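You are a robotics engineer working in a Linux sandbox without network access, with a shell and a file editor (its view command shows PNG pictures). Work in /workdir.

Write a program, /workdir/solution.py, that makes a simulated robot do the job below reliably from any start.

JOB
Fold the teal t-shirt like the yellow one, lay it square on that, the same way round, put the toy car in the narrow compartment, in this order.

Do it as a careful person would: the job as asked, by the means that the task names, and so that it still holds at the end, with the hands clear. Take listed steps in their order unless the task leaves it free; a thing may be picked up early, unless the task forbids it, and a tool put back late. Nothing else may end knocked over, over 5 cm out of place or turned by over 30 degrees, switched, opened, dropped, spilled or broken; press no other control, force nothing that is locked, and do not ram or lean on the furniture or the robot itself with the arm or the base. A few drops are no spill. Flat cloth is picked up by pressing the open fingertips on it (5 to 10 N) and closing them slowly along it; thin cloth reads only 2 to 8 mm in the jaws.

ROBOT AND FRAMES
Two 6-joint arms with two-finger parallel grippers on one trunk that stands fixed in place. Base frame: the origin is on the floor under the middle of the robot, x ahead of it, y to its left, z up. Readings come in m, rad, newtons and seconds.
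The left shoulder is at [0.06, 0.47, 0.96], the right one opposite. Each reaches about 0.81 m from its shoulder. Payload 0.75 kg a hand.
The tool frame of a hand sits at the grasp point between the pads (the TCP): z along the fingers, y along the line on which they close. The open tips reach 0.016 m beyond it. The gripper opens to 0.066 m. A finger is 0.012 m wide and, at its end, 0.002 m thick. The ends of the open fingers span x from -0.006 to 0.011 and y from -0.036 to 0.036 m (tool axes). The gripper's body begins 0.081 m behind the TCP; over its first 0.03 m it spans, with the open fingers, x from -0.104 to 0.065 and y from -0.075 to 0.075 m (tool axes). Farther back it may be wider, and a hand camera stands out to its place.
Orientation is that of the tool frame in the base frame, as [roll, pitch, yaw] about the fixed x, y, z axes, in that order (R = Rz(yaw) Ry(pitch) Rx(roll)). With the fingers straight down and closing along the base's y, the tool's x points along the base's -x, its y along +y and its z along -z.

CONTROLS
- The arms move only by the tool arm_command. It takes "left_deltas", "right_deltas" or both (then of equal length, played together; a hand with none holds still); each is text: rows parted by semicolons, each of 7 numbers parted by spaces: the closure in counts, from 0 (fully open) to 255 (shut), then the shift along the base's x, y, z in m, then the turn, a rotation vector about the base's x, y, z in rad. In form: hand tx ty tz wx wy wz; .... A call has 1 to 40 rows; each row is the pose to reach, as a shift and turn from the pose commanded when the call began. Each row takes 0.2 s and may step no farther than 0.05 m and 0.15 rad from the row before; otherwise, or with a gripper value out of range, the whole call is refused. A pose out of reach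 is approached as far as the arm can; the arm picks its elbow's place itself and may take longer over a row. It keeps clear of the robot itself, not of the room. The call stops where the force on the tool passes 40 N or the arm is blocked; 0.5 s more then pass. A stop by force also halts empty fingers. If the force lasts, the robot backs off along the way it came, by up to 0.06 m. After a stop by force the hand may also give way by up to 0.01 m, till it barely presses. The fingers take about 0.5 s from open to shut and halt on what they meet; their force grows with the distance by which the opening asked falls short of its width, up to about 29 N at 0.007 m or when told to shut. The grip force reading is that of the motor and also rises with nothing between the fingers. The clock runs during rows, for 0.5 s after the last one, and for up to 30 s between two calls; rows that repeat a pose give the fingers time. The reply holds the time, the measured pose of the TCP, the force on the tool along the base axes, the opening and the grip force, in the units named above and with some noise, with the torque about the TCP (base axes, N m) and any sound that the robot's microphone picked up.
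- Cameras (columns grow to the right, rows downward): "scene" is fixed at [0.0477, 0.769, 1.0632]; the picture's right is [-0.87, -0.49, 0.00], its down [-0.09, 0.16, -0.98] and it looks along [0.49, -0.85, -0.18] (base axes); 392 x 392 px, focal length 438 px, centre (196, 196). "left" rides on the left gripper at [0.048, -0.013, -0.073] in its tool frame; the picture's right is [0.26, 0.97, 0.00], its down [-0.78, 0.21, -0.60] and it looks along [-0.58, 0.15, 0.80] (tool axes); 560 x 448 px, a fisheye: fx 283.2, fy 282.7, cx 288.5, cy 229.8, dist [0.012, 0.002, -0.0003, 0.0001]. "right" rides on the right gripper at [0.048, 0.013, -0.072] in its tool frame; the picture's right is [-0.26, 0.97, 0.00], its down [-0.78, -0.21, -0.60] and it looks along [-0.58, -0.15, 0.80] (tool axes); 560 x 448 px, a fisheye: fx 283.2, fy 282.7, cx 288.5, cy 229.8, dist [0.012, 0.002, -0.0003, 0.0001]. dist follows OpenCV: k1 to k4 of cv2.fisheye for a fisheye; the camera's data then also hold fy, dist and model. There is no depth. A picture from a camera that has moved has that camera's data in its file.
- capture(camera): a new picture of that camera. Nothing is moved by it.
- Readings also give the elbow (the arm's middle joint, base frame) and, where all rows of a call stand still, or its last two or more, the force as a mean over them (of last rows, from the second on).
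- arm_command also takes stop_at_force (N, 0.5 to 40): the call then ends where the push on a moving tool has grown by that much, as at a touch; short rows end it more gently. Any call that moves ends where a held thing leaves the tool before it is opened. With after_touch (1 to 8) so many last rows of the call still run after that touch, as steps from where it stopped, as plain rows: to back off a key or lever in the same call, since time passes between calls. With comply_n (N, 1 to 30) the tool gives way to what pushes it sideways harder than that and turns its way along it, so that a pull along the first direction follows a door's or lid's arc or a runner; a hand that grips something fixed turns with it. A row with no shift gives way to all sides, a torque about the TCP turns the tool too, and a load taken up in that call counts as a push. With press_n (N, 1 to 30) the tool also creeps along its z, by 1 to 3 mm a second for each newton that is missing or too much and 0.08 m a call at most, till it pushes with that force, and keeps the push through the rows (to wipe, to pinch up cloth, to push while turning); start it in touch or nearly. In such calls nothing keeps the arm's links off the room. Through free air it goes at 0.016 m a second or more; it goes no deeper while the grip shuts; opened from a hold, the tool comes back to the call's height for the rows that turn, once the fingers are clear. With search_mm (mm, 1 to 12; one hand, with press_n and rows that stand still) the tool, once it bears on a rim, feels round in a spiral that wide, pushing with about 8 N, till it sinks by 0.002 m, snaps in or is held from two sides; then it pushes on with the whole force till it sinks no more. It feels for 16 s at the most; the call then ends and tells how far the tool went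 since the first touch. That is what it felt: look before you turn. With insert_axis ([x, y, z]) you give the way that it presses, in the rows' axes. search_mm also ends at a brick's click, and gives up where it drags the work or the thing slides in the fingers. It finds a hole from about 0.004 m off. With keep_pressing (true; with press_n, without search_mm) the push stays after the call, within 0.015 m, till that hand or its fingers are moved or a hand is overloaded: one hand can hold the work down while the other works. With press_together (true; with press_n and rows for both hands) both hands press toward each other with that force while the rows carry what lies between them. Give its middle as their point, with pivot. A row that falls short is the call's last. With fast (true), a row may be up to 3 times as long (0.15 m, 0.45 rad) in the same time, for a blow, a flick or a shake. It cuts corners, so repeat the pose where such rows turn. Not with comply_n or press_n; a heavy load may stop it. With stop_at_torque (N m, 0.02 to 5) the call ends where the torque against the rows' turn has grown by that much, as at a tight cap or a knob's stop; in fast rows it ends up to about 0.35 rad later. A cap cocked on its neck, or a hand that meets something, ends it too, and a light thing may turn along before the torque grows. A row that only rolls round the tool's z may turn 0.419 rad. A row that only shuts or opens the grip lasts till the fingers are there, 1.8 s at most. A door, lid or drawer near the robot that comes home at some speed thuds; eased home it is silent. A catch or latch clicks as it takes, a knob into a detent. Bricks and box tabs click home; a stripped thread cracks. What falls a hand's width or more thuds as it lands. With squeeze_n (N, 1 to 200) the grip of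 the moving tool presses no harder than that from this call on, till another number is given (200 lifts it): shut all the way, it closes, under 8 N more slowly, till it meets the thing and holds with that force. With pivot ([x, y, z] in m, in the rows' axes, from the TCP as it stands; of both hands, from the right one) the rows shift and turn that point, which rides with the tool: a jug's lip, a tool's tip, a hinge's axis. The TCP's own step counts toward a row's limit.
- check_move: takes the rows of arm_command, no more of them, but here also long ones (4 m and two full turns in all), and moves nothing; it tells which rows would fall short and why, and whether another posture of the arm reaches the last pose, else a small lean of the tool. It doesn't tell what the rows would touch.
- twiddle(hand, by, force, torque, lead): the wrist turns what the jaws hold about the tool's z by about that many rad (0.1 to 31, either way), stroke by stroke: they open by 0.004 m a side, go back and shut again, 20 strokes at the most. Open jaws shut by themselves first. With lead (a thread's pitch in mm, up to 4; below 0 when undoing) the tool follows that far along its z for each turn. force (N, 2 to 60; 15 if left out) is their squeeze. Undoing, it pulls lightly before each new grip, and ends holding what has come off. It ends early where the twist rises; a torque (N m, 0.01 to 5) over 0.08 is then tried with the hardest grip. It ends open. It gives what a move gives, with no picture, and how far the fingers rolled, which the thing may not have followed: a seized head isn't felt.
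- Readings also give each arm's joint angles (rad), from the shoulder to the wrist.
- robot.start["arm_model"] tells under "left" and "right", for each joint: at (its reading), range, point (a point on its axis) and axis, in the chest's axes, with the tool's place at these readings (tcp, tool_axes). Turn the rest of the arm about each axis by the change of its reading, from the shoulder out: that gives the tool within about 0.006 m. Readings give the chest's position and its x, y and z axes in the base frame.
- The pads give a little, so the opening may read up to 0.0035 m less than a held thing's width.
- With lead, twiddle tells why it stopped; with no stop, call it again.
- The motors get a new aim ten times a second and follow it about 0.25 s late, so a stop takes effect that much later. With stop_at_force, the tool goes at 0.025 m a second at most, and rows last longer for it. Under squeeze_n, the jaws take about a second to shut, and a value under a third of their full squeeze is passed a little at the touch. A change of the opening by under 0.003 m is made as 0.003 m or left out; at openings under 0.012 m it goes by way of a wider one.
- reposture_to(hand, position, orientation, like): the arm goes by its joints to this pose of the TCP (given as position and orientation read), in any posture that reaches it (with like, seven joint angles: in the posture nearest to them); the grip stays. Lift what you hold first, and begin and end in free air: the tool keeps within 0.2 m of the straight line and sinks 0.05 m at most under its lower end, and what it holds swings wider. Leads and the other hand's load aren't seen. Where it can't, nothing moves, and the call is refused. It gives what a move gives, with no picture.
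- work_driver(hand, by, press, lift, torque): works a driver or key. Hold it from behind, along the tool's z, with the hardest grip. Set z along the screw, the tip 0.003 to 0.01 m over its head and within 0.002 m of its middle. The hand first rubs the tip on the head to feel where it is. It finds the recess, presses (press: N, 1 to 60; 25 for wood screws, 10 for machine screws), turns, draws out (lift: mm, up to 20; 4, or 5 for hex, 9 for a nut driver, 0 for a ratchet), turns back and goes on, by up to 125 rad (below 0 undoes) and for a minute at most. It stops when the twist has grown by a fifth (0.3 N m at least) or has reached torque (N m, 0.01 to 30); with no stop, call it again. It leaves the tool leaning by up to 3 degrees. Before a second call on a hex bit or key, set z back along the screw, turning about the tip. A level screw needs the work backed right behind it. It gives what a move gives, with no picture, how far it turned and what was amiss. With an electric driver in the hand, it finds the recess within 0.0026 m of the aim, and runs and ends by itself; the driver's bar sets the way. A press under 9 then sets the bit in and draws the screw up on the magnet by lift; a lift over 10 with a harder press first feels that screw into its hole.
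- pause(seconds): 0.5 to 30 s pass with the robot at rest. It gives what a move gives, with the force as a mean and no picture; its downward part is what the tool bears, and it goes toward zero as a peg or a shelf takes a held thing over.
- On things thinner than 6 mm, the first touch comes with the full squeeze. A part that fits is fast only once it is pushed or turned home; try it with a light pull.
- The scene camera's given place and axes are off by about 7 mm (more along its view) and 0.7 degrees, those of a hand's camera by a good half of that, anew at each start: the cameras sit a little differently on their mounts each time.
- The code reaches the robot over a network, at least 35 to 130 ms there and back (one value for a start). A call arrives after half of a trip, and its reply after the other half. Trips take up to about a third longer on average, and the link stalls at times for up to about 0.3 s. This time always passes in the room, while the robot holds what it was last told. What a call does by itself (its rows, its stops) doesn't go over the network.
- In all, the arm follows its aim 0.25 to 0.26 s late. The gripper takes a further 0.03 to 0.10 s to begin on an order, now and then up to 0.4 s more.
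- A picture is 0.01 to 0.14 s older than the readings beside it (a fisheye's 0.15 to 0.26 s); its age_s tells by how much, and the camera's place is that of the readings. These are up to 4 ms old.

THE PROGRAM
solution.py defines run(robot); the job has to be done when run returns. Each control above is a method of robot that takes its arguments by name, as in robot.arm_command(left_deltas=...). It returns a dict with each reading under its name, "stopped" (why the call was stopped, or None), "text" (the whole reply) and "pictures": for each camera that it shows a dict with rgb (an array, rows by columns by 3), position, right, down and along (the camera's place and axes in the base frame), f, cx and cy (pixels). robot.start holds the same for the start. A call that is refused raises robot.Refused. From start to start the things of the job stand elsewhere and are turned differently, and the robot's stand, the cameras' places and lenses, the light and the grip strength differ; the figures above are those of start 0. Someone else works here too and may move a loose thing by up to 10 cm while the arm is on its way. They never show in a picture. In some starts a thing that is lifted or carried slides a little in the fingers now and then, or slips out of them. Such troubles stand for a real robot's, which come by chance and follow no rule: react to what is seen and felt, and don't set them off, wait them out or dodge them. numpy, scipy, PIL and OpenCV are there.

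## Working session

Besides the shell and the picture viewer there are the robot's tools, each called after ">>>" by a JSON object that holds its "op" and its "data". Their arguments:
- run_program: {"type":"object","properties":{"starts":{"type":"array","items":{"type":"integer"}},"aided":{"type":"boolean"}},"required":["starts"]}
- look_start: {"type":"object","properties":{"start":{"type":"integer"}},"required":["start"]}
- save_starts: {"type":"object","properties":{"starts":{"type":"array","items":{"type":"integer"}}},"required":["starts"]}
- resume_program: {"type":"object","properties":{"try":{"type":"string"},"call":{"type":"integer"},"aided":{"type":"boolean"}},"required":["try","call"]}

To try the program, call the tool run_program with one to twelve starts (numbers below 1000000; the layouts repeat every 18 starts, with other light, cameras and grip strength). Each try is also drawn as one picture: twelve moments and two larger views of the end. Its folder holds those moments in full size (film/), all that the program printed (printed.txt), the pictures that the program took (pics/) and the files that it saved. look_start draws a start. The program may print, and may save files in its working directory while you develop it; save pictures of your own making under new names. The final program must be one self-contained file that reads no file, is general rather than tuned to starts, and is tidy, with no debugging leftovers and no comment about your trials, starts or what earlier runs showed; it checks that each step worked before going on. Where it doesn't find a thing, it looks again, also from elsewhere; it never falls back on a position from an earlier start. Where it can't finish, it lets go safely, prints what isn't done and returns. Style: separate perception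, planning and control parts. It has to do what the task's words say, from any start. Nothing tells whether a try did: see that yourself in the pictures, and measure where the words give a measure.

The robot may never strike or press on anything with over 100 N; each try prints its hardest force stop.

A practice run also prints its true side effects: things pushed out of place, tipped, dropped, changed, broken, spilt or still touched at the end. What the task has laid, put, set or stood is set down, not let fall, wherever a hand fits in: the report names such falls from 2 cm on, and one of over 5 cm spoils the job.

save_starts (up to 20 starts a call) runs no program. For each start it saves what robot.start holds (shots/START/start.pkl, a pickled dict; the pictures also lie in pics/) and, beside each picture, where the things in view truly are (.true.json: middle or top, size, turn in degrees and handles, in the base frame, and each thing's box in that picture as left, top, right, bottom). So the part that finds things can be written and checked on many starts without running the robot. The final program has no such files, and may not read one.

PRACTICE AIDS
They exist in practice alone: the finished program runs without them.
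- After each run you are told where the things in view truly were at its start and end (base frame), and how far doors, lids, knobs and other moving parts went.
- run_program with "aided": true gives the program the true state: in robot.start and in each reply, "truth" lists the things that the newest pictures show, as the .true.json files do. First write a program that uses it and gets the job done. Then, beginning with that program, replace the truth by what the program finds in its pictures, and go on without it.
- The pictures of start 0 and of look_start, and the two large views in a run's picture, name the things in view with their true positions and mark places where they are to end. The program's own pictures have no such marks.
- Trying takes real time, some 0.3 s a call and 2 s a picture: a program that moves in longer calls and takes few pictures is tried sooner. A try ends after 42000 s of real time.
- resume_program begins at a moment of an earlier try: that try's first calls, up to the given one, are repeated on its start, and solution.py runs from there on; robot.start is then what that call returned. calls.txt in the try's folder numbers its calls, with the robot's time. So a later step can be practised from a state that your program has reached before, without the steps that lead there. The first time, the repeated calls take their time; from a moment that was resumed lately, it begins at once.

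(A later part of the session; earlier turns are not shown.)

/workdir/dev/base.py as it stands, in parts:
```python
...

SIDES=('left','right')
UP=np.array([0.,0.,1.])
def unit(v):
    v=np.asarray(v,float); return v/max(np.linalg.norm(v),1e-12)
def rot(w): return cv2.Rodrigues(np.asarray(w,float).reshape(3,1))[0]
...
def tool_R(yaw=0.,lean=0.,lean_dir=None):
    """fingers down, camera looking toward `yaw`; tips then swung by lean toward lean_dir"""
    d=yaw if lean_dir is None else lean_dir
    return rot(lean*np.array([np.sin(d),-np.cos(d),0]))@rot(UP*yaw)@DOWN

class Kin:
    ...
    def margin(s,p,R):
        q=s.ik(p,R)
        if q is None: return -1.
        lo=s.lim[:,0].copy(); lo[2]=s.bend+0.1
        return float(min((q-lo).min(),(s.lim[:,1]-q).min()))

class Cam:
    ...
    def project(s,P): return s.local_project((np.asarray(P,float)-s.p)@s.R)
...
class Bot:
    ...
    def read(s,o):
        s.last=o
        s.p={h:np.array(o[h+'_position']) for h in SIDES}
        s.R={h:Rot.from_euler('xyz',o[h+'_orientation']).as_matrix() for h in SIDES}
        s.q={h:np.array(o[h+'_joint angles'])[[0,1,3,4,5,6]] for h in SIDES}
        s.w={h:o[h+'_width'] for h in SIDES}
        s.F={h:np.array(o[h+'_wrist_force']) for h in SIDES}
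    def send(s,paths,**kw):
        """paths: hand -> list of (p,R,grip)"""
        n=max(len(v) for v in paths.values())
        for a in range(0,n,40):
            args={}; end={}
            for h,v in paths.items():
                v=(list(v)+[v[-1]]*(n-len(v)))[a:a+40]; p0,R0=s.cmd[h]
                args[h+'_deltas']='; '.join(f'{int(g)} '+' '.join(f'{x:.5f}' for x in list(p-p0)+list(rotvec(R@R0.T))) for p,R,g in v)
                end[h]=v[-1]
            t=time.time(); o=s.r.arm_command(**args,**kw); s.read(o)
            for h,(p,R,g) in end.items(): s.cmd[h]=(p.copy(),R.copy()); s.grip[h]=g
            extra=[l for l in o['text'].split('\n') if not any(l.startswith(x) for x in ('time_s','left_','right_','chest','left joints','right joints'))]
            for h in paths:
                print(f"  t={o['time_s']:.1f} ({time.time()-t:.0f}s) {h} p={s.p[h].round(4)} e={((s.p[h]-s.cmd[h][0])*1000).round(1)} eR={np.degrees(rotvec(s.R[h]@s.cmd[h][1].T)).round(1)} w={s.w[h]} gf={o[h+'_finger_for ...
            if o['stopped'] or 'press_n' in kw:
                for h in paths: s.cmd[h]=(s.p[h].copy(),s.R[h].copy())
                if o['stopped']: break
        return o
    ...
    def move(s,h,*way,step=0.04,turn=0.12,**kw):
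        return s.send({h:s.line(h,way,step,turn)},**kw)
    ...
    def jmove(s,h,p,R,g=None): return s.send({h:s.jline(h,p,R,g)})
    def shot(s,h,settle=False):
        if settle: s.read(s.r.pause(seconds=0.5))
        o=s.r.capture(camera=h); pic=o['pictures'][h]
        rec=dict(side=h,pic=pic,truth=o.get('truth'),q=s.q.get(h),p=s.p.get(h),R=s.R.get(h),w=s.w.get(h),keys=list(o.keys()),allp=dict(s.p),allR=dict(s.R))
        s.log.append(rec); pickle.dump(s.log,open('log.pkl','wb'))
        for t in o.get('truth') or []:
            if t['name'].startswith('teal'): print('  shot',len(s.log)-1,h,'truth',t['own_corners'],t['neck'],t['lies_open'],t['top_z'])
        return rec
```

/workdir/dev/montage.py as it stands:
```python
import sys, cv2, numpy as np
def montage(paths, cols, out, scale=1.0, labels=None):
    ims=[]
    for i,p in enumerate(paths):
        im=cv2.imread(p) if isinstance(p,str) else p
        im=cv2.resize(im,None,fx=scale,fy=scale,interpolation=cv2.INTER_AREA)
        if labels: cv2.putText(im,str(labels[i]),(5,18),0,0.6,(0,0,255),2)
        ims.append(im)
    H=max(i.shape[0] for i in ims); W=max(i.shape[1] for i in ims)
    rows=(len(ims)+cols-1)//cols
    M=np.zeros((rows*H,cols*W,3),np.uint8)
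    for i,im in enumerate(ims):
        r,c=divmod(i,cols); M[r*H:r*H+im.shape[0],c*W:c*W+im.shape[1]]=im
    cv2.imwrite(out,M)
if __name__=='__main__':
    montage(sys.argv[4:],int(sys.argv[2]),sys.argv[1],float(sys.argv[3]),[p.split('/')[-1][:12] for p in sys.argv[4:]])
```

>>> {"op": "run_program", "data": {"starts": [0,5,9]}}

```text
start 0: the program ran to its end; ended at 111 s after 94 calls; force stops 1, the hardest at 40 N; side effects: none; picture: runs/004_start0/film.png
truly, at the start (base frame, m): teal t-shirt middle [0.573, 0.34, 0.762], its own corners (two of the hem, then the upper outer ends) [[0.488, 0.322, 0.742], [0.578, 0.256, 0.741], [0.635, 0.278, 0.741], [0.464, 0.392, 0.741]], the middle of its top edge [0.634, 0.346, 0.742], 26% lying open; toy car middle [0.475, -0.253, 0.759], turned 115.0 degrees
truly, at the end (base frame, m): teal t-shirt middle [0.573, 0.34, 0.762], its own corners (two of the hem, then the upper outer ends) [[0.488, 0.322, 0.742], [0.578, 0.256, 0.741], [0.635, 0.278, 0.741], [0.464, 0.392, 0.741]], the middle of its top edge [0.634, 0.346, 0.742], 26% lying open; toy car middle [0.475, -0.253, 0.759], turned 115.0 degrees; narrow compartment top [0.601, -0.318, 0.77], turned -82.0 degrees; round paste brush middle [0.396, -0.554, 0.757], turned 0.0 degrees; small glue bottle middle [0.485, -0.52, 0.793], turned -90.0 degrees; small glue bottle middle [0.485, -0.592, 0.793], turned -70.0 degrees; spare roller sleeve middle [0.563, -0.495, 0.77], turned 90.0 degrees; spare roller sleeve middle [0.563, -0.558, 0.77], turned 90.0 degrees; red nozzle cap middle [0.455, -0.66, 0.751], turned 90.0 degrees; spare roller sleeve middle [0.563, -0.621, 0.77], turned 90.0 degrees; round paste brush middle [0.396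, -0.728, 0.757], turned 0.0 degrees
ings are from after the stop); the commanded pose is now the measured one stops so far: 1, the hardest at 40 N stopped in row 2 (left hand): the force on the tool passed its limit at 40 N (the readings are from after the stop); the commanded pose is now the measured one
  t=69.3 (3s) left p=[0.3102 0.3931 1.0695] e=[10.2 -6.9 19.5] eR=[ 0.3 -1.2 -0.6] w=0.0657 gf=0.1 F=[ 9.7 -3.4  4.5]  stops so far: 1, the hardest at 40 N
  t=70.2 (1s) left p=[0.2592 0.4444 1.0716] e=[ 9.2 -5.6 21.6] eR=[ 0.2 -1.5 -0.2] w=0.0657 gf=0.1 F=[ 8.9 -2.4  5.4]  stops so far: 1, the hardest at 40 N
  t=71.8 (2s) right p=[ 0.3505 -0.3034  1.1522] e=[ 0.5 -3.4  2.2] eR=[0.9 0.8 0.1] w=0.0659 gf=0.0 F=[-9.  -5.6 -9.4]  stops so far: 1, the hardest at 40 N
  t=74.0 (1s) right p=[ 0.3508 -0.3024  1.1535] e=[ 0.8 -2.4  3.5] eR=[0.6 0.7 0.2] w=0.0 gf=20.4 F=[-8.2 -5.9 -8.5]  stops so far: 1, the hardest at 40 N
  t=76.5 (1s) right p=[ 0.4196 -0.2038  1.1024] e=[-0.4 -3.8  2.4] eR=[ 0.1  1.4 -0.3] w=0.0 gf=21.1 F=[-13.7  -9.9  -9.6]  stops so far: 1, the hardest at 40 N
  t=79.1 (1s) right p=[ 0.4496 -0.3003  1.0067] e=[-0.4 -0.3  6.7] eR=[1.  0.4 0.5] w=0.0 gf=21.1 F=[ 1.8 -0.1  3.7]  stops so far: 1, the hardest at 40 N
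  t=83.2 (2s) right p=[ 0.5053 -0.2979  1.105 ] e=[  5.3   2.1 -15. ] eR=[-1.2  3.9  0. ] w=0.0 gf=21.2 F=[-0.8  0.6 -6.7]  stops so far: 1, the hardest at 40 N
skip [ 0.6 -0.2  1.1]
  t=90.5 (7s) right p=[ 0.5548 -0.3481  1.087 ] e=[  4.8   1.9 -13. ] eR=[-1.2  1.9  0.4] w=0.0 gf=21.6 F=[17.1  5.8  6. ]  stops so far: 1, the hardest at 40 N
  t=94.1 (2s) right p=[ 0.4528 -0.4494  0.9937] e=[ 2.8  0.6 -6.3] eR=[0.4 1.1 0.1] w=0.0 gf=21.3 F=[13.9  0.7  0. ]  stops so far: 1, the hardest at 40 N
  t=97.6 (3s) right p=[ 0.3978 -0.1059  0.9007] e=[-2.2 -5.9  0.7] eR=[-0.1  0.8  0. ] w=0.0 gf=20.6 F=[-10.   -9.9   0.5]  stops so far: 1, the hardest at 40 N
  t=101.4 (3s) right p=[ 0.4953 -0.1517  0.8515] e=[-4.7 -1.7  1.5] eR=[-0.3  1.8  0.1] w=0.0657 gf=0.0 F=[-7.6 -5.6  3.6]  stops so far: 1, the hardest at 40 N
  t=104.8 (2s) right p=[ 0.5489 -0.0041  0.8972] e=[-1.1 -4.1 -2.8] eR=[-0.1  0.9  0.6] w=0.0657 gf=0.1 F=[-17.7 -17.7  -2. ]  stops so far: 1, the hardest at 40 N
  t=108.2 (2s) right p=[ 0.3494 -0.2501  0.895 ] e=[-0.6 -0.1 -5. ] eR=[0.1 1.2 0.3] w=0.0657 gf=0.0 F=[ 9.2  7.2 -3.2]  stops so far: 1, the hardest at 40 N
  t=110.9 (2s) right p=[ 0.304 -0.399  1.051] e=[4. 1. 1.] eR=[0.4 1.1 0.2] w=0.0657 gf=0.0 F=[8.  3.5 2.5]  stops so far: 1, the hardest at 40 N

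start 5: the program ran to its end; ended at 120 s after 94 calls; force stops 0; side effects: none; picture: runs/004_start5/film.png
truly, at the start (base frame, m): teal t-shirt middle [0.473, 0.407, 0.762], its own corners (two of the hem, then the upper outer ends) [[0.391, 0.378, 0.742], [0.49, 0.324, 0.741], [0.543, 0.353, 0.741], [0.358, 0.444, 0.741]], the middle of its top edge [0.533, 0.42, 0.742], 25% lying open; toy car middle [0.296, -0.196, 0.759], turned -85.0 degrees; narrow compartment top [0.411, -0.063, 0.77], turned -106.0 degrees; pink gift box middle [0.529, -0.096, 0.774], turned -106.0 degrees; folded yellow t-shirt middle [0.56, -0.104, 0.774], turned -106.0 degrees; folded white t-shirt middle [0.558, -0.105, 0.754], turned -106.0 degrees; spare roller sleeve middle [0.463, -0.395, 0.77], turned 90.0 degrees; small glue bottle middle [0.385, -0.42, 0.793], turned -90.0 degrees
truly, at the end (base frame, m): teal t-shirt middle [0.473, 0.407, 0.762], its own corners (two of the hem, then the upper outer ends) [[0.391, 0.378, 0.742], [0.49, 0.324, 0.741], [0.543, 0.353, 0.741], [0.358, 0.444, 0.741]], the middle of its top edge [0.533, 0.42, 0.742], 25% lying open; toy car middle [0.296, -0.196, 0.759], turned -85.0 degrees; narrow compartment top [0.411, -0.064, 0.77], turned -106.0 degrees; small glue bottle middle [0.385, -0.42, 0.793], turned -90.0 degrees; small glue bottle middle [0.385, -0.492, 0.793], turned -70.0 degrees; round paste brush middle [0.296, -0.454, 0.757], turned 0.0 degrees; spare roller sleeve middle [0.463, -0.395, 0.77], turned 90.0 degrees; spare roller sleeve middle [0.463, -0.458, 0.77], turned 90.0 degrees; red nozzle cap middle [0.355, -0.56, 0.751], turned 90.0 degrees; spare roller sleeve middle [0.463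, -0.521, 0.77], turned 90.0 degrees; red nozzle cap middle [0.4, -0.56, 0.751], turned 90.0 degrees; round paste brush middle [0.296, -0.628, 0.757], turned 0.0 degrees; spare roller sleeve middle [0.463, -0.584, 0.77], turned 90.0 degrees
 
  t=66.1 (3s) left p=[0.5985 0.0517 0.8072] e=[ -1.5   1.7 -12.8] eR=[0.7 1.2 0.2] w=0.0659 gf=0.0 F=[-18.4  13.4   1.6] 
  t=67.1 (1s) left p=[0.6004 0.0554 0.7768] e=[0.4 5.4 1.8] eR=[-0.   0.6  0.4] w=0.0656 gf=0.0 F=[ 8.7 -4.6  3.9]  left hand out of reach, approached as far as the arm can: row 2 (row 2: joint 2 at its end (1 is at the shoulder); short by 0.011 m and 0.0 rad)
  t=69.4 (2s) left p=[0.6008 0.0551 0.7762] e=[0.8 5.1 1.2] eR=[-0.1  0.5  0.4] w=0.0656 gf=0.0 F=[ 5.6 -2.8  5.6]  left hand out of reach, approached as far as the arm can: row 2 (row 2: joint 2 at its end (1 is at the shoulder); short by 0.0 m and 0.0 rad)
  t=71.8 (1s) left p=[0.5982 0.0507 0.8037] e=[ -1.8   0.7 -16.3] eR=[ 0.6  0.9 -0.4] w=0.0659 gf=0.1 F=[-13.   10.4  -1.2] 
  t=75.0 (3s) left p=[0.3071 0.3923 1.0489] e=[ 7.1 -7.7 -1.1] eR=[-0.   0.2 -0.7] w=0.0659 gf=0.1 F=[ 9.6 -3.5  2.7] 
  t=76.1 (1s) left p=[0.2573 0.4425 1.053 ] e=[ 7.3 -7.5  3. ] eR=[-0.1 -0.1 -0.3] w=0.0659 gf=0.0 F=[ 9.6 -2.   3.6] 
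  t=77.7 (2s) right p=[ 0.3473 -0.3026  1.156 ] e=[-2.7 -2.6  6. ] eR=[ 1.  -0.2 -0.1] w=0.0659 gf=0.1 F=[-10.3  -6.5 -11.1] 
  t=80.2 (1s) right p=[ 0.3483 -0.3003  1.1566] e=[-1.7 -0.3  6.6] eR=[ 0.6 -0.2 -0. ] w=0.0 gf=22.1 F=[-2.8 -2.   0.5] 
  t=83.0 (1s) right p=[ 0.419  -0.2019  1.1063] e=[-1.  -1.9  6.3] eR=[ 0.9  0.7 -0.8] w=0.0 gf=22.3 F=[-15.4 -10.7 -10.3] 
  t=85.9 (2s) right p=[ 0.449  -0.2973  1.0127] e=[-1.   2.7 12.7] eR=[ 1.4 -0.7  0.2] w=0.0 gf=22.4 F=[1.9 1.  4.6] 
  t=90.2 (2s) right p=[ 0.505  -0.2969  1.1066] e=[  5.    3.1 -13.4] eR=[-0.3  4.1 -0.1] w=0.0 gf=21.9 F=[-0.3  1.5 -7.8] 
skip [ 0.6 -0.2  1.1]
  t=97.8 (5s) right p=[ 0.5539 -0.347   1.0906] e=[ 3.9  3.  -9.4] eR=[-2.   2.4 -0.3] w=0.0 gf=21.6 F=[17.2  5.8  5.7] 
  t=101.7 (3s) right p=[ 0.4539 -0.4481  0.9983] e=[ 3.9  1.9 -1.7] eR=[-0.1  0.  -0.3] w=0.0 gf=21.1 F=[16.1  1.7  1. ] 
  t=105.4 (3s) right p=[ 0.3968 -0.1065  0.9054] e=[-3.2 -6.5  5.4] eR=[-0.1 -0.1 -0.3] w=0.0 gf=22.1 F=[-12.5 -11.6  -0.6] 
  t=109.6 (2s) right p=[ 0.4947 -0.1511  0.8545] e=[-5.3 -1.1  4.5] eR=[ 0.6  1.6 -0.2] w=0.0659 gf=0.0 F=[-12.6  -9.3   1.8] 
  t=113.1 (2s) right p=[ 0.5478 -0.0037  0.9   ] e=[-2.2 -3.7  0. ] eR=[-0.1  0.1  0.3] w=0.0659 gf=0.0 F=[-17.2 -16.8  -0.2] 
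  t=116.8 (2s) right p=[ 0.3479 -0.2476  0.8979] e=[-2.1  2.4 -2.1] eR=[0.4 0.4 0. ] w=0.0659 gf=0.0 F=[ 9.4  8.2 -3. ] 
  t=119.8 (2s) right p=[ 0.3037 -0.3973  1.0511] e=[3.7 2.7 1.1] eR=[0.8 0.3 0.1] w=0.0659 gf=0.0 F=[8.5 2.7 1.9]

start 9: the program ran to its end; ended at 111 s after 94 calls; force stops 0; side effects: none; picture: runs/004_start9/film.png
truly, at the start (base frame, m): teal t-shirt middle [0.551, 0.259, 0.762], its own corners (two of the hem, then the upper outer ends) [[0.465, 0.259, 0.742], [0.539, 0.175, 0.741], [0.599, 0.184, 0.741], [0.456, 0.332, 0.741]], the middle of its top edge [0.612, 0.251, 0.742], 25% lying open; toy car middle [0.353, -0.347, 0.759], turned -115.0 degrees; narrow compartment top [0.503, -0.328, 0.77], turned -66.0 degrees; pink gift box middle [0.614, -0.278, 0.774], turned -66.0 degrees; folded yellow t-shirt middle [0.643, -0.263, 0.774], turned -66.0 degrees; folded white t-shirt middle [0.642, -0.263, 0.754], turned -66.0 degrees; spare roller sleeve middle [0.513, -0.545, 0.77], turned 90.0 degrees; small glue bottle middle [0.435, -0.57, 0.793], turned -90.0 degrees; spare roller sleeve middle [0.513, -0.608, 0.77], turned 90.0 degrees; round paste brush middle [0.346, -0.604, 0.757], turned 0.0 degrees; small glue bottle middle [0.435, -0.642, 0.793], turned -70.0 degrees
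truly, at the end (base frame, m): teal t-shirt middle [0.551, 0.259, 0.762], its own corners (two of the hem, then the upper outer ends) [[0.465, 0.259, 0.742], [0.539, 0.175, 0.741], [0.599, 0.184, 0.741], [0.456, 0.332, 0.741]], the middle of its top edge [0.612, 0.251, 0.742], 25% lying open; toy car middle [0.353, -0.347, 0.759], turned -115.0 degrees; narrow compartment top [0.503, -0.328, 0.77], turned -66.0 degrees; small glue bottle middle [0.435, -0.57, 0.793], turned -90.0 degrees; round paste brush middle [0.346, -0.604, 0.757], turned 0.0 degrees; spare roller sleeve middle [0.513, -0.545, 0.77], turned 90.0 degrees; small glue bottle middle [0.435, -0.642, 0.793], turned -70.0 degrees; pink gift box middle [0.614, -0.278, 0.774], turned -66.0 degrees; red nozzle cap middle [0.405, -0.71, 0.751], turned 90.0 degrees
.4] 
  t=61.0 (3s) left p=[0.5979 0.0506 0.8076] e=[ -2.1   0.6 -12.4] eR=[0.5 1.2 0.1] w=0.0657 gf=0.1 F=[ 0.2 -1.1  3. ] 
  t=62.0 (1s) left p=[0.5983 0.051  0.7796] e=[-1.7  1.   4.6] eR=[0.1 0.7 0. ] w=0.0657 gf=0.0 F=[ 5.4 -4.6  4. ]  left hand out of reach, approached as far as the arm can: row 2 (row 2: joint 2 at its end (1 is at the shoulder); short by 0.012 m and 0.0 rad)
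  t=64.0 (1s) left p=[0.5971 0.0521 0.7739] e=[-2.9  2.1 -1.1] eR=[0.2 1.  0. ] w=0.0657 gf=0.0 F=[-7.4  3.8  3.7]  left hand out of reach, approached as far as the arm can: row 2 (row 2: joint 2 at its end (1 is at the shoulder); short by 0.0 m and 0.0 rad)
  t=66.1 (1s) left p=[0.597  0.0541 0.7985] e=[ -3.    4.1 -21.5] eR=[1.1 1.3 0. ] w=0.0657 gf=0.1 F=[-10.5   8.4  -1.8] 
  t=69.2 (2s) left p=[0.3104 0.3942 1.0545] e=[10.4 -5.8  4.5] eR=[ 0.1 -0.1 -0.4] w=0.0657 gf=0.1 F=[10.  -3.9  4.3] 
  t=70.3 (1s) left p=[0.2585 0.4484 1.0558] e=[ 8.5 -1.6  5.8] eR=[-0.  -0.3 -0.1] w=0.0657 gf=0.0 F=[10.  -1.8  4.9] 
  t=71.9 (1s) right p=[ 0.3487 -0.3016  1.1514] e=[-1.3 -1.6  1.4] eR=[ 0.5 -0.3  0.1] w=0.066 gf=0.1 F=[ -9.8  -6.7 -12.2] 
  t=74.1 (1s) right p=[ 0.3496 -0.2999  1.1522] e=[-0.4  0.1  2.2] eR=[ 0.1 -0.3  0.2] w=0.0 gf=25.4 F=[-7.6 -4.2 -6.5] 
  t=76.6 (2s) right p=[ 0.4203 -0.2022  1.1023] e=[ 0.3 -2.2  2.3] eR=[ 0.   0.6 -0.4] w=0.0 gf=25.7 F=[-15.8 -12.1 -10.8] 
  t=79.2 (1s) right p=[ 0.4508 -0.2986  1.0072] e=[0.8 1.4 7.2] eR=[ 0.5 -0.8  0.5] w=0.0 gf=26.2 F=[5.1 1.3 5.2] 
  t=83.3 (2s) right p=[ 0.5046 -0.296   1.1045] e=[  4.6   4.  -15.5] eR=[-0.1  3.5  0. ] w=0.0 gf=25.5 F=[ -3.4  -1.9 -10.1] 
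skip [ 0.6 -0.2  1.1]
  t=90.7 (5s) right p=[ 0.554  -0.3481  1.0882] e=[  4.    1.9 -11.8] eR=[-1.8  2.7 -0.3] w=0.0 gf=25.6 F=[14.8  3.6  5.1] 
  t=94.4 (2s) right p=[ 0.453  -0.4481  0.9965] e=[ 3.   1.9 -3.5] eR=[-0.6  0.5 -0. ] w=0.0 gf=25.2 F=[15.7  1.2  2. ] 
  t=97.9 (2s) right p=[ 0.3954 -0.1064  0.9017] e=[-4.6 -6.4  1.7] eR=[-0.9 -0.3  0. ] w=0.0 gf=26.0 F=[-12.4 -12.9  -1. ] 
  t=101.7 (2s) right p=[ 0.4979 -0.1503  0.8553] e=[-2.1 -0.3  5.3] eR=[ 0.8  0.4 -0.1] w=0.0658 gf=0.1 F=[1.7 1.8 4.1] 
  t=105.0 (2s) right p=[ 0.5487 -0.0023  0.895 ] e=[-1.3 -2.3 -5. ] eR=[-0.6  0.1 -0.1] w=0.0658 gf=0.0 F=[-23.3 -22.5  -2.5] 
  t=108.4 (3s) right p=[ 0.3511 -0.2491  0.8986] e=[ 1.1  0.9 -1.4] eR=[-0.3 -0.   0.1] w=0.0658 gf=0.1 F=[10.9  8.3 -2.2] 
  t=111.1 (1s) right p=[ 0.3032 -0.3977  1.0536] e=[3.2 2.3 3.6] eR=[ 0.2 -0.4  0.2] w=0.0658 gf=0.1 F=[10.7  3.4  5.2]
```

```bash
cd /workdir; grep -v "right p=" runs/004_start0/printed.txt | sed -n '11,32p' | cut -c1-230; echo;  grep -v "right p=" runs/004_start9/printed.txt | sed -n '14,22p' | cut -c1-200; python3 -c "
import pickle,sys; sys.path.insert(0,'dev')
from montage import montage
L=pickle.load(open('runs/004_start0/log.pkl','rb')); print(L[0]['keys'])
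montage([r['pic']['rgb'][...,::-1].copy() for r in L[:16]],4,'dev/t.png',0.8,list(range(16)))
"
```

```text
  t=36.7 (2s) left p=[0.5494 0.0047 0.8962] e=[-0.6  4.7 -3.8] eR=[ 0.3  0.2 -0.3] w=0.0657 gf=0.0 F=[-21.   21.   -2.4] 
  t=40.1 (2s) left p=[0.351  0.2484 0.8973] e=[ 1.  -1.6 -2.7] eR=[0.2 0.1 0. ] w=0.0657 gf=0.0 F=[ 9.7 -7.7 -3.8] 
  t=42.6 (1s) left p=[0.3957 0.1558 0.8225] e=[-4.3  5.8  2.5] eR=[ 0.1 -0.1  0. ] w=0.0657 gf=0.1 F=[-9.7  9.7  1.9] 
  t=43.6 (1s) left p=[0.3999 0.1511 0.7818] e=[-0.1  1.1  6.8] eR=[-0.5 -0.7  0.1] w=0.0657 gf=0.0 F=[ 2.6 -2.   4.5] 
  t=47.2 (3s) left p=[0.4006 0.1505 0.7582] e=[  0.6   0.5 -16.8] eR=[-0.6 -0.8 -0.3] w=0.0648 gf=0.1 F=[-2.7  3.3 17.5] 
  t=49.2 (1s) left p=[0.3933 0.1575 0.7914] e=[ -6.7   7.5 -28.6] eR=[1.8 1.8 0.4] w=0.0657 gf=0.0 F=[-1.5  2.2 -6.8] 
  t=51.2 (2s) left p=[0.4952 0.1019 0.8068] e=[ -4.8   1.9 -13.2] eR=[ 0.7  0.9 -0.2] w=0.0657 gf=0.1 F=[-19.3  16.6   1.5] 
  t=52.1 (1s) left p=[0.4978 0.0999 0.7675] e=[-2.2 -0.1 -7.5] eR=[0.3 0.5 0.2] w=0.0657 gf=0.1 F=[ 5.  -4.2  4.7] 
  t=55.8 (2s) left p=[0.4981 0.0991 0.7584] e=[ -1.9  -0.9 -16.6] eR=[0.2 0.2 0.2] w=0.0644 gf=0.0 F=[-5.7  4.3 11.8] 
  t=57.8 (1s) left p=[0.4915 0.1058 0.784 ] e=[ -8.5   5.8 -36. ] eR=[2.1 2.3 0.1] w=0.0657 gf=0.1 F=[-3.1  2.  -7.2] 
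  t=61.0 (2s) left p=[0.597  0.0512 0.8061] e=[ -3.    1.2 -13.9] eR=[ 0.5  1.2 -0. ] w=0.0657 gf=0.0 F=[-23.9  17.5   2.3] 
  t=61.9 (1s) left p=[0.5978 0.0503 0.7796] e=[-2.2  0.3  4.6] eR=[ 0.   0.5 -0.1] w=0.0657 gf=0.1 F=[ 2.3 -3.1  5.5]  left hand out of reach, approached as far as the arm can: row 2 (row 2: joint 2 at its end (1 is at the shoulde
  t=64.0 (1s) left p=[0.5984 0.0501 0.7799] e=[-1.6  0.1  4.9] eR=[-0.2  0.4 -0.2] w=0.0657 gf=0.0 F=[-4.1  2.5  6.4]  left hand out of reach, approached as far as the arm can: row 2 (row 2: joint 2 at its end (1 is at the shoulde
  t=66.2 (1s) left p=[0.6001 0.049  0.8039] e=[  0.1  -1.  -16.1] eR=[-0.1  0.1 -0.1] w=0.0657 gf=0.1 F=[-9.2  7.7 -0.9] stopped in row 2 (left hand): the force on the tool passed its limit at 40 N (the readings are from after the
  t=69.3 (3s) left p=[0.3102 0.3931 1.0695] e=[10.2 -6.9 19.5] eR=[ 0.3 -1.2 -0.6] w=0.0657 gf=0.1 F=[ 9.7 -3.4  4.5]  stops so far: 1, the hardest at 40 N
  t=70.2 (1s) left p=[0.2592 0.4444 1.0716] e=[ 9.2 -5.6 21.6] eR=[ 0.2 -1.5 -0.2] w=0.0657 gf=0.1 F=[ 8.9 -2.4  5.4]  stops so far: 1, the hardest at 40 N
skip [ 0.6 -0.2  1.1]

  t=43.3 (1s) left p=[0.3983 0.1524 0.7824] e=[-1.7  2.4  7.4] eR=[-0.8 -0.4 -0.1] w=0.0657 gf=0.0 F=[ 3.2 -3.4  3.7] 
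  t=47.0 (3s) left p=[0.3984 0.152  0.757 ] e=[ -1.6   2.  -18. ] eR=[-0.9 -0.4  0. ] w=0.066 gf=1.0 F=[ 0.   1.7 16. ] 
  t=49.0 (1s) left p=[0.3925 0.1568 0.7895] e=[ -7.5   6.8 -30.5] eR=[ 1.9  1.9 -0.1] w=0.0657 gf=0.0 F=[-2.3  2.9 -7.6] 
  t=51.0 (2s) left p=[0.4954 0.1013 0.807 ] e=[ -4.6   1.3 -13. ] eR=[ 0.6  0.6 -0.6] w=0.0657 gf=0.0 F=[-20.3  16.9   0.9] 
  t=51.9 (1s) left p=[0.4987 0.0993 0.7667] e=[-1.3 -0.7 -8.3] eR=[ 0.3  0.2 -0.2] w=0.0657 gf=0.0 F=[ 3.  -2.6  4.7] 
  t=55.6 (3s) left p=[0.4985 0.0995 0.7561] e=[ -1.5  -0.5 -18.9] eR=[ 0.4  0.1 -0.2] w=0.066 gf=1.0 F=[-4.9  4.3 13. ] 
  t=57.7 (1s) left p=[0.4923 0.105  0.7833] e=[ -7.7   5.  -36.7] eR=[1.8 2.3 0.1] w=0.0657 gf=0.1 F=[-3.6  2.5 -6.4] 
  t=61.0 (3s) left p=[0.5979 0.0506 0.8076] e=[ -2.1   0.6 -12.4] eR=[0.5 1.2 0.1] w=0.0657 gf=0.1 F=[ 0.2 -1.1  3. ] 
  t=62.0 (1s) left p=[0.5983 0.051  0.7796] e=[-1.7  1.   4.6] eR=[0.1 0.7 0. ] w=0.0657 gf=0.0 F=[ 5.4 -4.6  4. ]  left hand out of reach, approached as far as the arm can: row 2 (row 2: joint 2 at i
['stopped', 'text', 'taken', 'pictures']
```

View /workdir/dev/t.png

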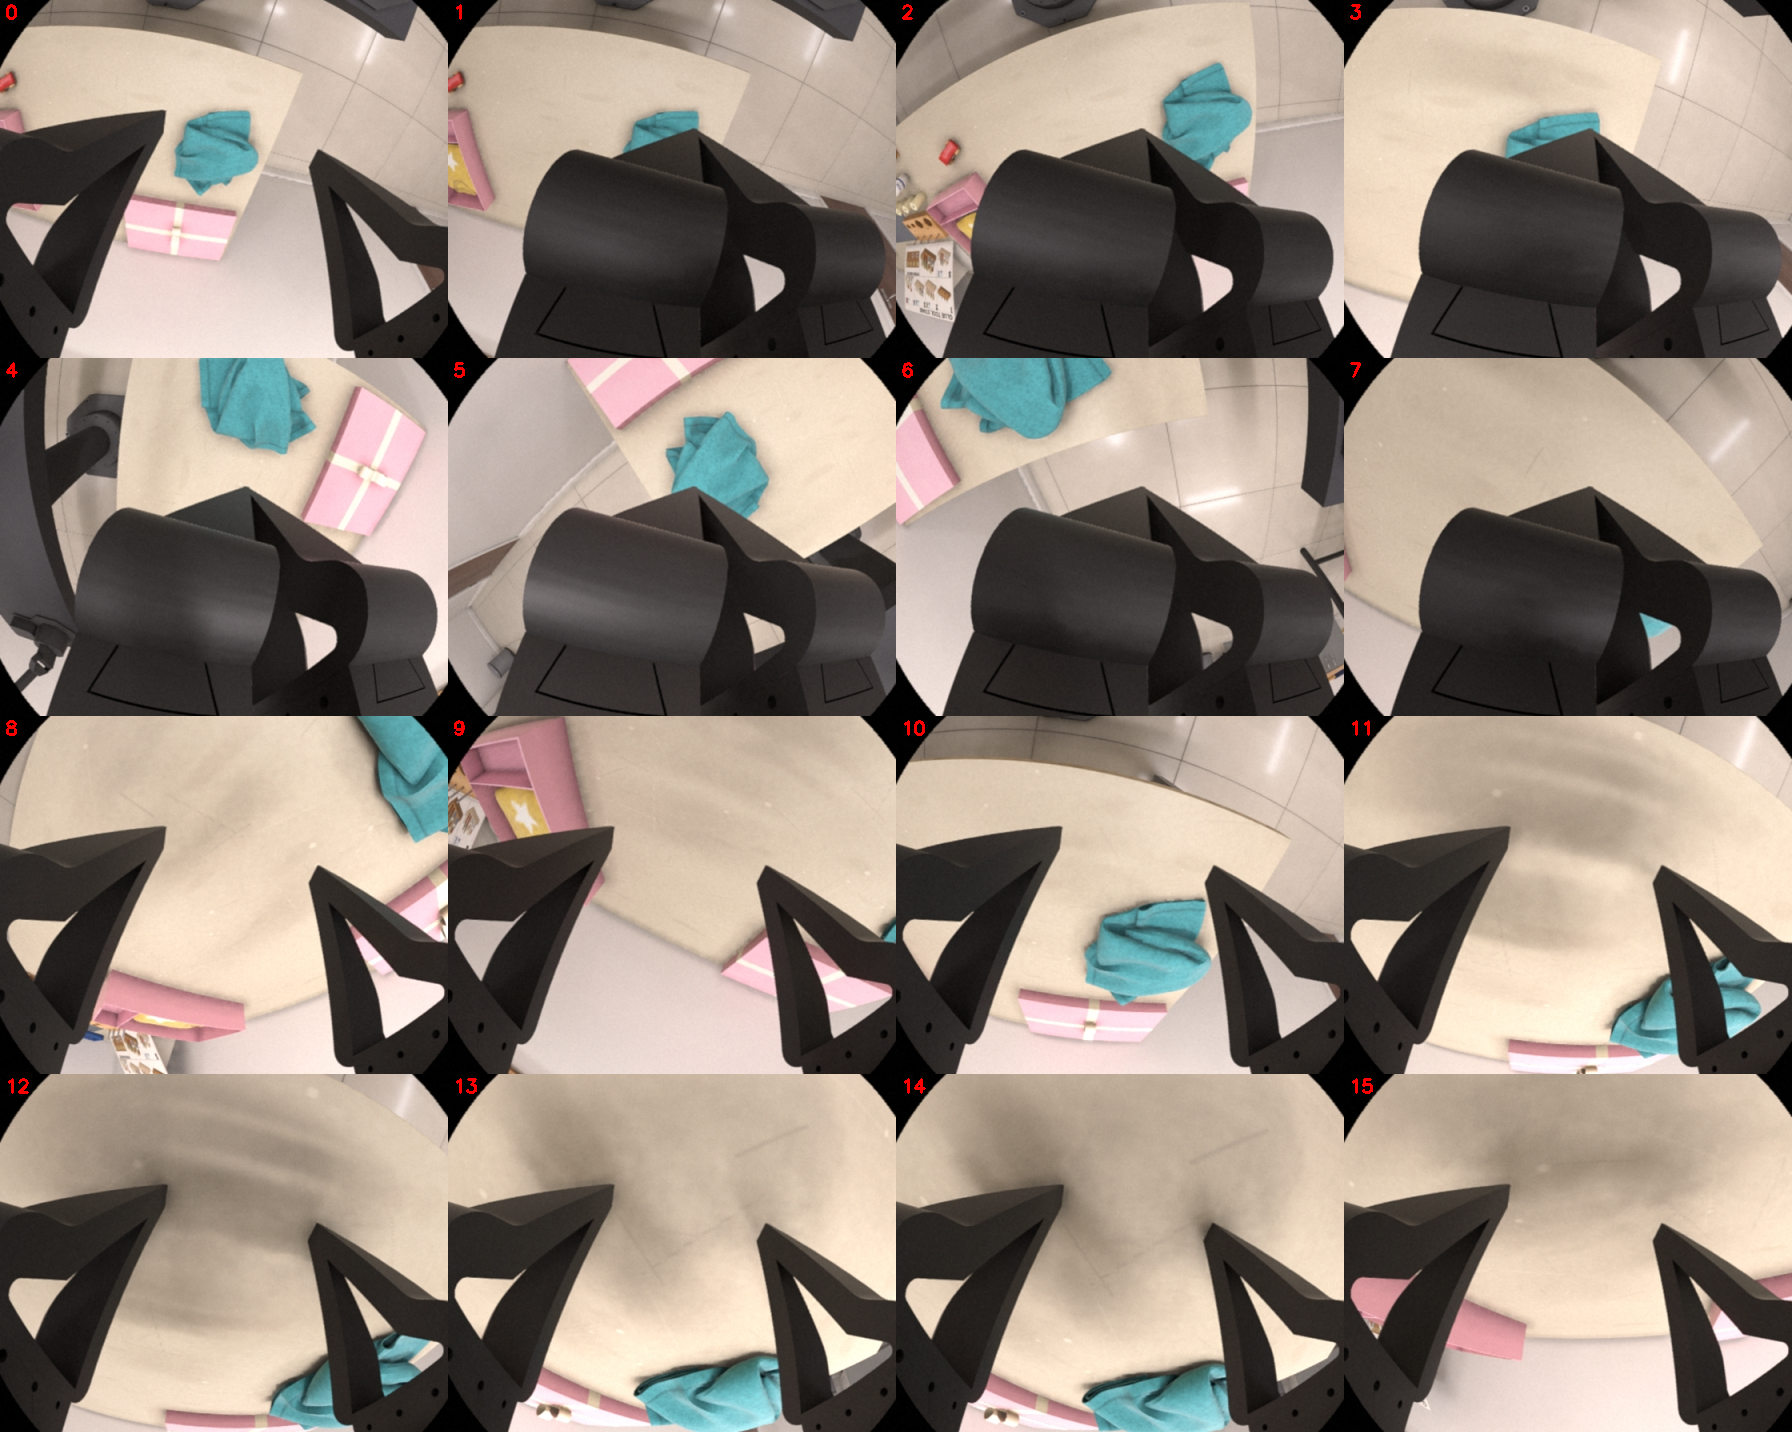

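```bash
cd /workdir; cat > dev/viz.py <<'E'
import sys; sys.path.insert(0,'/workdir/dev')
from base import *
from montage import montage
def grid(x0=0.2,x1=1.0,y0=-0.6,y1=0.6,res=0.002,z=0.74):
    xs=np.arange(x1,x0,-res); ys=np.arange(y1,y0,-res)
    X,Y=np.meshgrid(xs,ys,indexing='ij'); return np.dstack([X,Y,np.full_like(X,z)])
def ortho(cam,G):
    uv=cam.project(G).astype(np.float32)
    return cv2.remap(cam.rgb,uv[...,0],uv[...,1],cv2.INTER_LINEAR)
def gpix(G,p):
    res=G[0,0,0]-G[1,0,0]; p=np.asarray(p,float)
    return np.stack([(G[0,0,1]-p[...,1])/res,(G[0,0,0]-p[...,0])/res],-1)
def gridlines(im,G,step=0.1):
    for v in np.arange(-1,1.01,step):
        c,r=gpix(G,[v,v]).round().astype(int)
        if 0<=r<im.shape[0]: im[r,::4]=(0,0,255); cv2.putText(im,f'{v:.1f}',(0,r),0,0.35,(0,0,255))
        if 0<=c<im.shape[1]: im[::4,c]=(0,0,255); cv2.putText(im,f'{v:.1f}',(c,10),0,0.35,(0,0,255))
    return im
def bgr(a): return np.ascontiguousarray(a[...,::-1])
E
python3 -c "
import sys; sys.path.insert(0,'dev')
from viz import *
L=pickle.load(open('runs/004_start0/log.pkl','rb'))
G=grid(res=0.0025,y0=-0.55,y1=0.55)
ids=[0,2,4,5,6,10,17,19,21,22,24,26]
montage([gridlines(bgr(ortho(Cam(L[i]['pic']),G)),G) for i in ids],4,'dev/t.png',1,ids)
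"
```

```text
(no output)
```

View /workdir/dev/t.png

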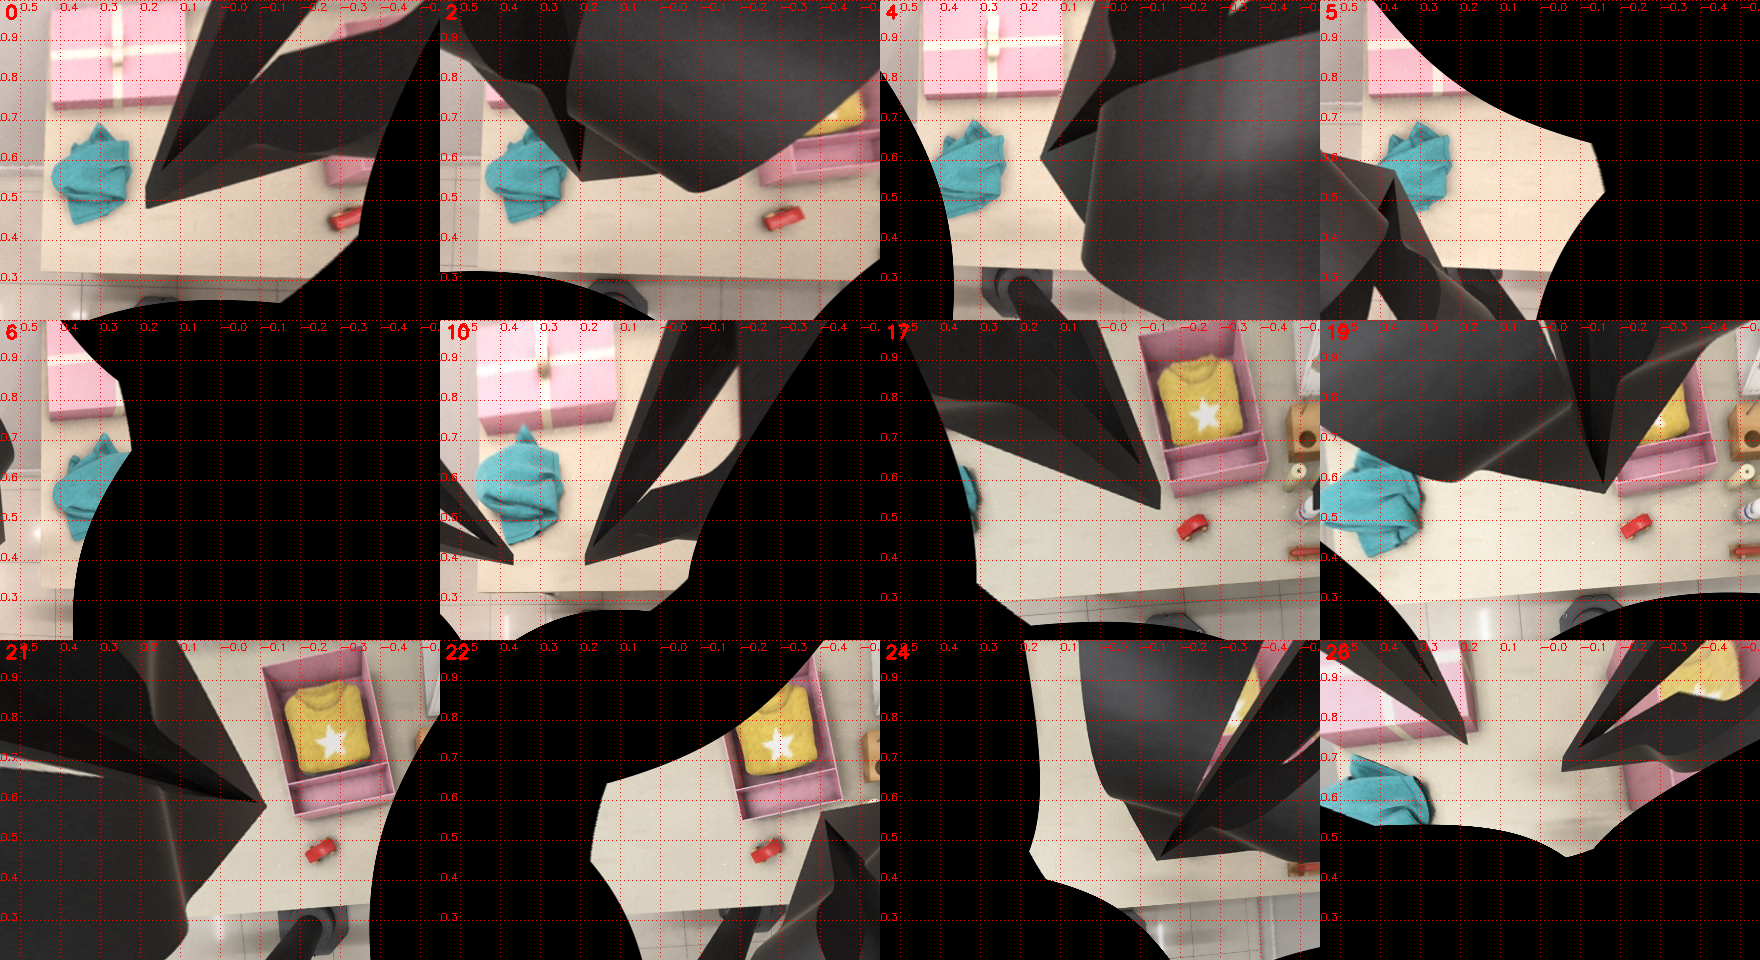

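```bash
cd /workdir; python3 - <<'E'
s=open('dev/base.py').read()
s=s.replace("SIDES=('left','right')","SIDES=('left','right')\ndef log(*a):\n    with open('log.txt','a') as f: print(*a,file=f)\nnp.set_printoptions(suppress=True,linewidth=200,precision=4)")
s=s.replace("print(f\"  t=","log(f\"  t=").replace("print('  shot'","log('  shot'")
s=s.replace("'left joints','right joints'))]","'left joints','right joints','stops so far'))]")
s=s.replace("""            if o['stopped'] or 'press_n' in kw:
                for h in paths: s.cmd[h]=(s.p[h].copy(),s.R[h].copy())
                if o['stopped']: break""","""            if o['stopped'] or 'press_n' in kw:
                for h in paths: s.cmd[h]=(s.p[h].copy(),s.R[h].copy())
                if o['stopped']: print('STOP',o['time_s'],o['stopped'][:80]); break""")
s+='''
    def truth(s,name='teal'):
        for t in s.last.get('truth') or []:
            if t['name'].startswith(name): return t
    def lean_for(s,h,p,yaw,zs=(0.74,0.85)):
        S=s.kin[h].S; az=np.arctan2(p[1]-S[1],p[0]-S[0]); best=None
        for lean in np.radians(np.arange(0,50,2.5)):
            R=tool_R(yaw,lean,az); m=min(s.kin[h].margin(np.array([p[0],p[1],z]),R) for z in zs)
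            if m>0.08: return R
            if best is None or m>best[0]: best=(m,R)
        return best[1]
    def pinch(s,h,p,R,width=0.04,depth=0.012,z=0.74,shots=False,n=8):
        g=int(255*(1-width/0.066)); tip=np.array([p[0],p[1],z]); tcp=tip-0.016*R[:,2]
        s.jmove(h,tcp+UP*0.07,R,g)
        s.move(h,(tcp+UP*0.01,),step=0.02)
        e=s.p[h]-s.cmd[h][0]; e[2]=0
        s.move(h,(tcp-e-UP*depth,),step=0.008)
        if shots: s.shot(h)
        s.send({h:[(*s.cmd[h],gg) for gg in np.linspace(g,255,n+1)[1:]]+[(*s.cmd[h],255)]})
        if shots: s.shot(h)
        s.move(h,(tcp-e+UP*0.03,),step=0.015)
        return s.w[h]
def look_R(kin_side,eye,target,roll=0.):
    pass
'''
open('dev/base.py','w').write(s)
E
cat > solution.py <<'E'
import sys; sys.path.insert(0,'/workdir/dev')
from base import *
def run(robot):
    b=Bot(robot); d=np.radians
    t=b.truth(); c=np.array(t['own_corners'][3]); m=np.array(t['centre'])
    u=unit((m-c)*[1,1,0])
    p=c+u*0.025
    b.jmove('right',[0.35,-0.15,0.95],tool_R(d(80),d(25)))
    R=tool_R(np.arctan2(u[1],u[0]))
    b.pinch('left',p,R,0.035,shots=True)
    b.shot('left'); b.shot('right')
    b.move('left',([0.48,0.33,0.95],),step=0.03)
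    b.shot('right'); b.shot('scene')
    b.move('left',([0.45,0.3,1.15],),([0.45,0.3,1.27],tool_R(d(-25),d(50))),step=0.03)
    b.shot('right',True); b.shot('scene'); b.shot('left')
    b.jmove('right',[0.35,-0.15,0.98],tool_R(d(80),d(70)))
    b.shot('right',True)
E
cat > dev/show.py <<'E'
import sys; sys.path.insert(0,'/workdir/dev')
from viz import *
import glob
run=sorted(glob.glob('/workdir/runs/*'))[-1] if sys.argv[1]=='-' else sys.argv[1]
L=pickle.load(open(run+'/log.pkl','rb'))
ids=eval(sys.argv[2]) if len(sys.argv)>2 and sys.argv[2]!='all' else range(len(L))
montage([bgr(L[i]['pic']['rgb']) for i in ids],int(sys.argv[3]) if len(sys.argv)>3 else 4,'/workdir/dev/t.png',float(sys.argv[4]) if len(sys.argv)>4 else 0.8,list(ids))
E
```

```text
(no output)
```

>>> {"op": "run_program", "data": {"starts": [0], "aided": true}}

```text
start 0: the program ran to its end; ended at 26 s after 21 calls; force stops 0; side effects: gift tee is still touched; picture: runs/005_start0/film.png
truly, at the start (base frame, m): teal t-shirt middle [0.573, 0.34, 0.762], its own corners (two of the hem, then the upper outer ends) [[0.488, 0.322, 0.742], [0.578, 0.256, 0.741], [0.635, 0.278, 0.741], [0.464, 0.392, 0.741]], the middle of its top edge [0.634, 0.346, 0.742], 26% lying open; toy car middle [0.475, -0.253, 0.759], turned 115.0 degrees
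truly, at the end (base frame, m): teal t-shirt middle [0.489, 0.283, 1.036], its own corners (two of the hem, then the upper outer ends) [[0.469, 0.347, 0.982], [0.502, 0.225, 0.834], [0.491, 0.272, 0.859], [0.451, 0.299, 1.233]], the middle of its top edge [0.48, 0.329, 1.062], 14% lying open; toy car middle [0.475, -0.253, 0.759], turned 115.0 degrees; narrow compartment top [0.601, -0.318, 0.77], turned -82.0 degrees; pink gift box middle [0.721, -0.301, 0.774], turned -82.0 degrees; small glue bottle middle [0.485, -0.52, 0.793], turned -90.0 degrees
```

```bash
cd /workdir; cat $(ls -d runs/* | tail -1)/log.txt | cut -c1-220; python3 dev/show.py - all 4 0.8
```

```text
  t=3.1 (2s) right p=[ 0.348  -0.1517  0.9427] e=[-2.  -1.7 -7.3] eR=[-0.8  2.7  0.4] w=0.0659 gf=0.1 F=[10.3  8.2 -0.8] 
  t=4.9 (1s) left p=[0.4853 0.3798 0.8338] e=[-1.3 -1.4  7.8] eR=[-0.7 -0.1  0.1] w=0.035 gf=0.0 F=[ 3.1 -1.8  5.1] 
  t=6.2 (2s) left p=[0.4856 0.3805 0.7729] e=[-1.  -0.7  6.9] eR=[-0.9 -0.2 -0. ] w=0.035 gf=0.0 F=[ 3.3 -1.6  4.8] 
  t=7.4 (5s) left p=[0.4876 0.3806 0.7584] e=[ 0.1 -1.4 14.4] eR=[-1.  -0.6 -0.2] w=0.0352 gf=0.3 F=[-7.7  0.5 18.2] 
  shot 0 left truth [[0.488, 0.322, 0.742], [0.578, 0.256, 0.741], [0.635, 0.278, 0.741], [0.465, 0.394, 0.741]] [0.634, 0.346, 0.742] 0.25 0.799
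  t=14.8 (55s) left p=[0.4892 0.3798 0.7582] e=[ 1.7 -2.2 14.2] eR=[-1.1 -0.9 -0.1] w=0.0042 gf=4.9 F=[-12.6   1.6  16.8] 
  shot 1 left truth [[0.488, 0.322, 0.742], [0.579, 0.256, 0.741], [0.635, 0.278, 0.741], [0.466, 0.391, 0.746]] [0.634, 0.347, 0.742] 0.25 0.799
  t=16.0 (9s) left p=[0.4795 0.382  0.775 ] e=[ -8.   0. -11.] eR=[-0.6  1.8 -0.2] w=0.004 gf=3.9 F=[ 4.  -2.  -8.4] 
  shot 2 left truth [[0.487, 0.321, 0.742], [0.579, 0.256, 0.741], [0.635, 0.28, 0.741], [0.456, 0.394, 0.764]] [0.632, 0.35, 0.742] 0.25 0.799
  shot 3 right truth [[0.487, 0.321, 0.742], [0.579, 0.256, 0.741], [0.635, 0.28, 0.741], [0.456, 0.394, 0.764]] [0.632, 0.35, 0.742] 0.25 0.799
  t=17.8 (14s) left p=[0.4769 0.3318 0.9343] e=[ -3.1   1.8 -15.7] eR=[-0.1  2.2 -0.2] w=0.004 gf=4.7 F=[-1.   1.  -8.6] 
  shot 4 right truth [[0.468, 0.271, 0.742], [0.582, 0.251, 0.741], [0.636, 0.286, 0.741], [0.453, 0.345, 0.924]] [0.563, 0.379, 0.753] 0.22 0.931
  shot 5 scene truth [[0.468, 0.271, 0.742], [0.582, 0.251, 0.741], [0.636, 0.286, 0.741], [0.454, 0.345, 0.924]] [0.563, 0.379, 0.753] 0.22 0.931
  t=21.4 (23s) left p=[0.4574 0.2961 1.2636] e=[ 7.4 -3.9 -6.4] eR=[ 0.1  1.6 -0.8] w=0.004 gf=4.5 F=[12.5 -4.9 12.1] 
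  shot 6 right truth [[0.469, 0.35, 0.983], [0.504, 0.225, 0.834], [0.494, 0.274, 0.859], [0.451, 0.299, 1.233]] [0.481, 0.33, 1.062] 0.14 1.262
  shot 7 scene truth [[0.469, 0.35, 0.983], [0.506, 0.225, 0.834], [0.495, 0.273, 0.859], [0.451, 0.299, 1.233]] [0.481, 0.33, 1.062] 0.15 1.262
  shot 8 left truth [[0.469, 0.35, 0.983], [0.507, 0.225, 0.834], [0.495, 0.273, 0.859], [0.451, 0.299, 1.233]] [0.481, 0.33, 1.062] 0.15 1.262
  t=24.8 (13s) right p=[ 0.3479 -0.1498  0.9746] e=[-2.1  0.2 -5.4] eR=[-0.7  1.8  1.5] w=0.0659 gf=0.1 F=[10.7  5.6 -4.6] 
  shot 9 right truth [[0.469, 0.347, 0.982], [0.502, 0.225, 0.834], [0.491, 0.272, 0.859], [0.451, 0.299, 1.233]] [0.48, 0.329, 1.062] 0.14 1.262
```

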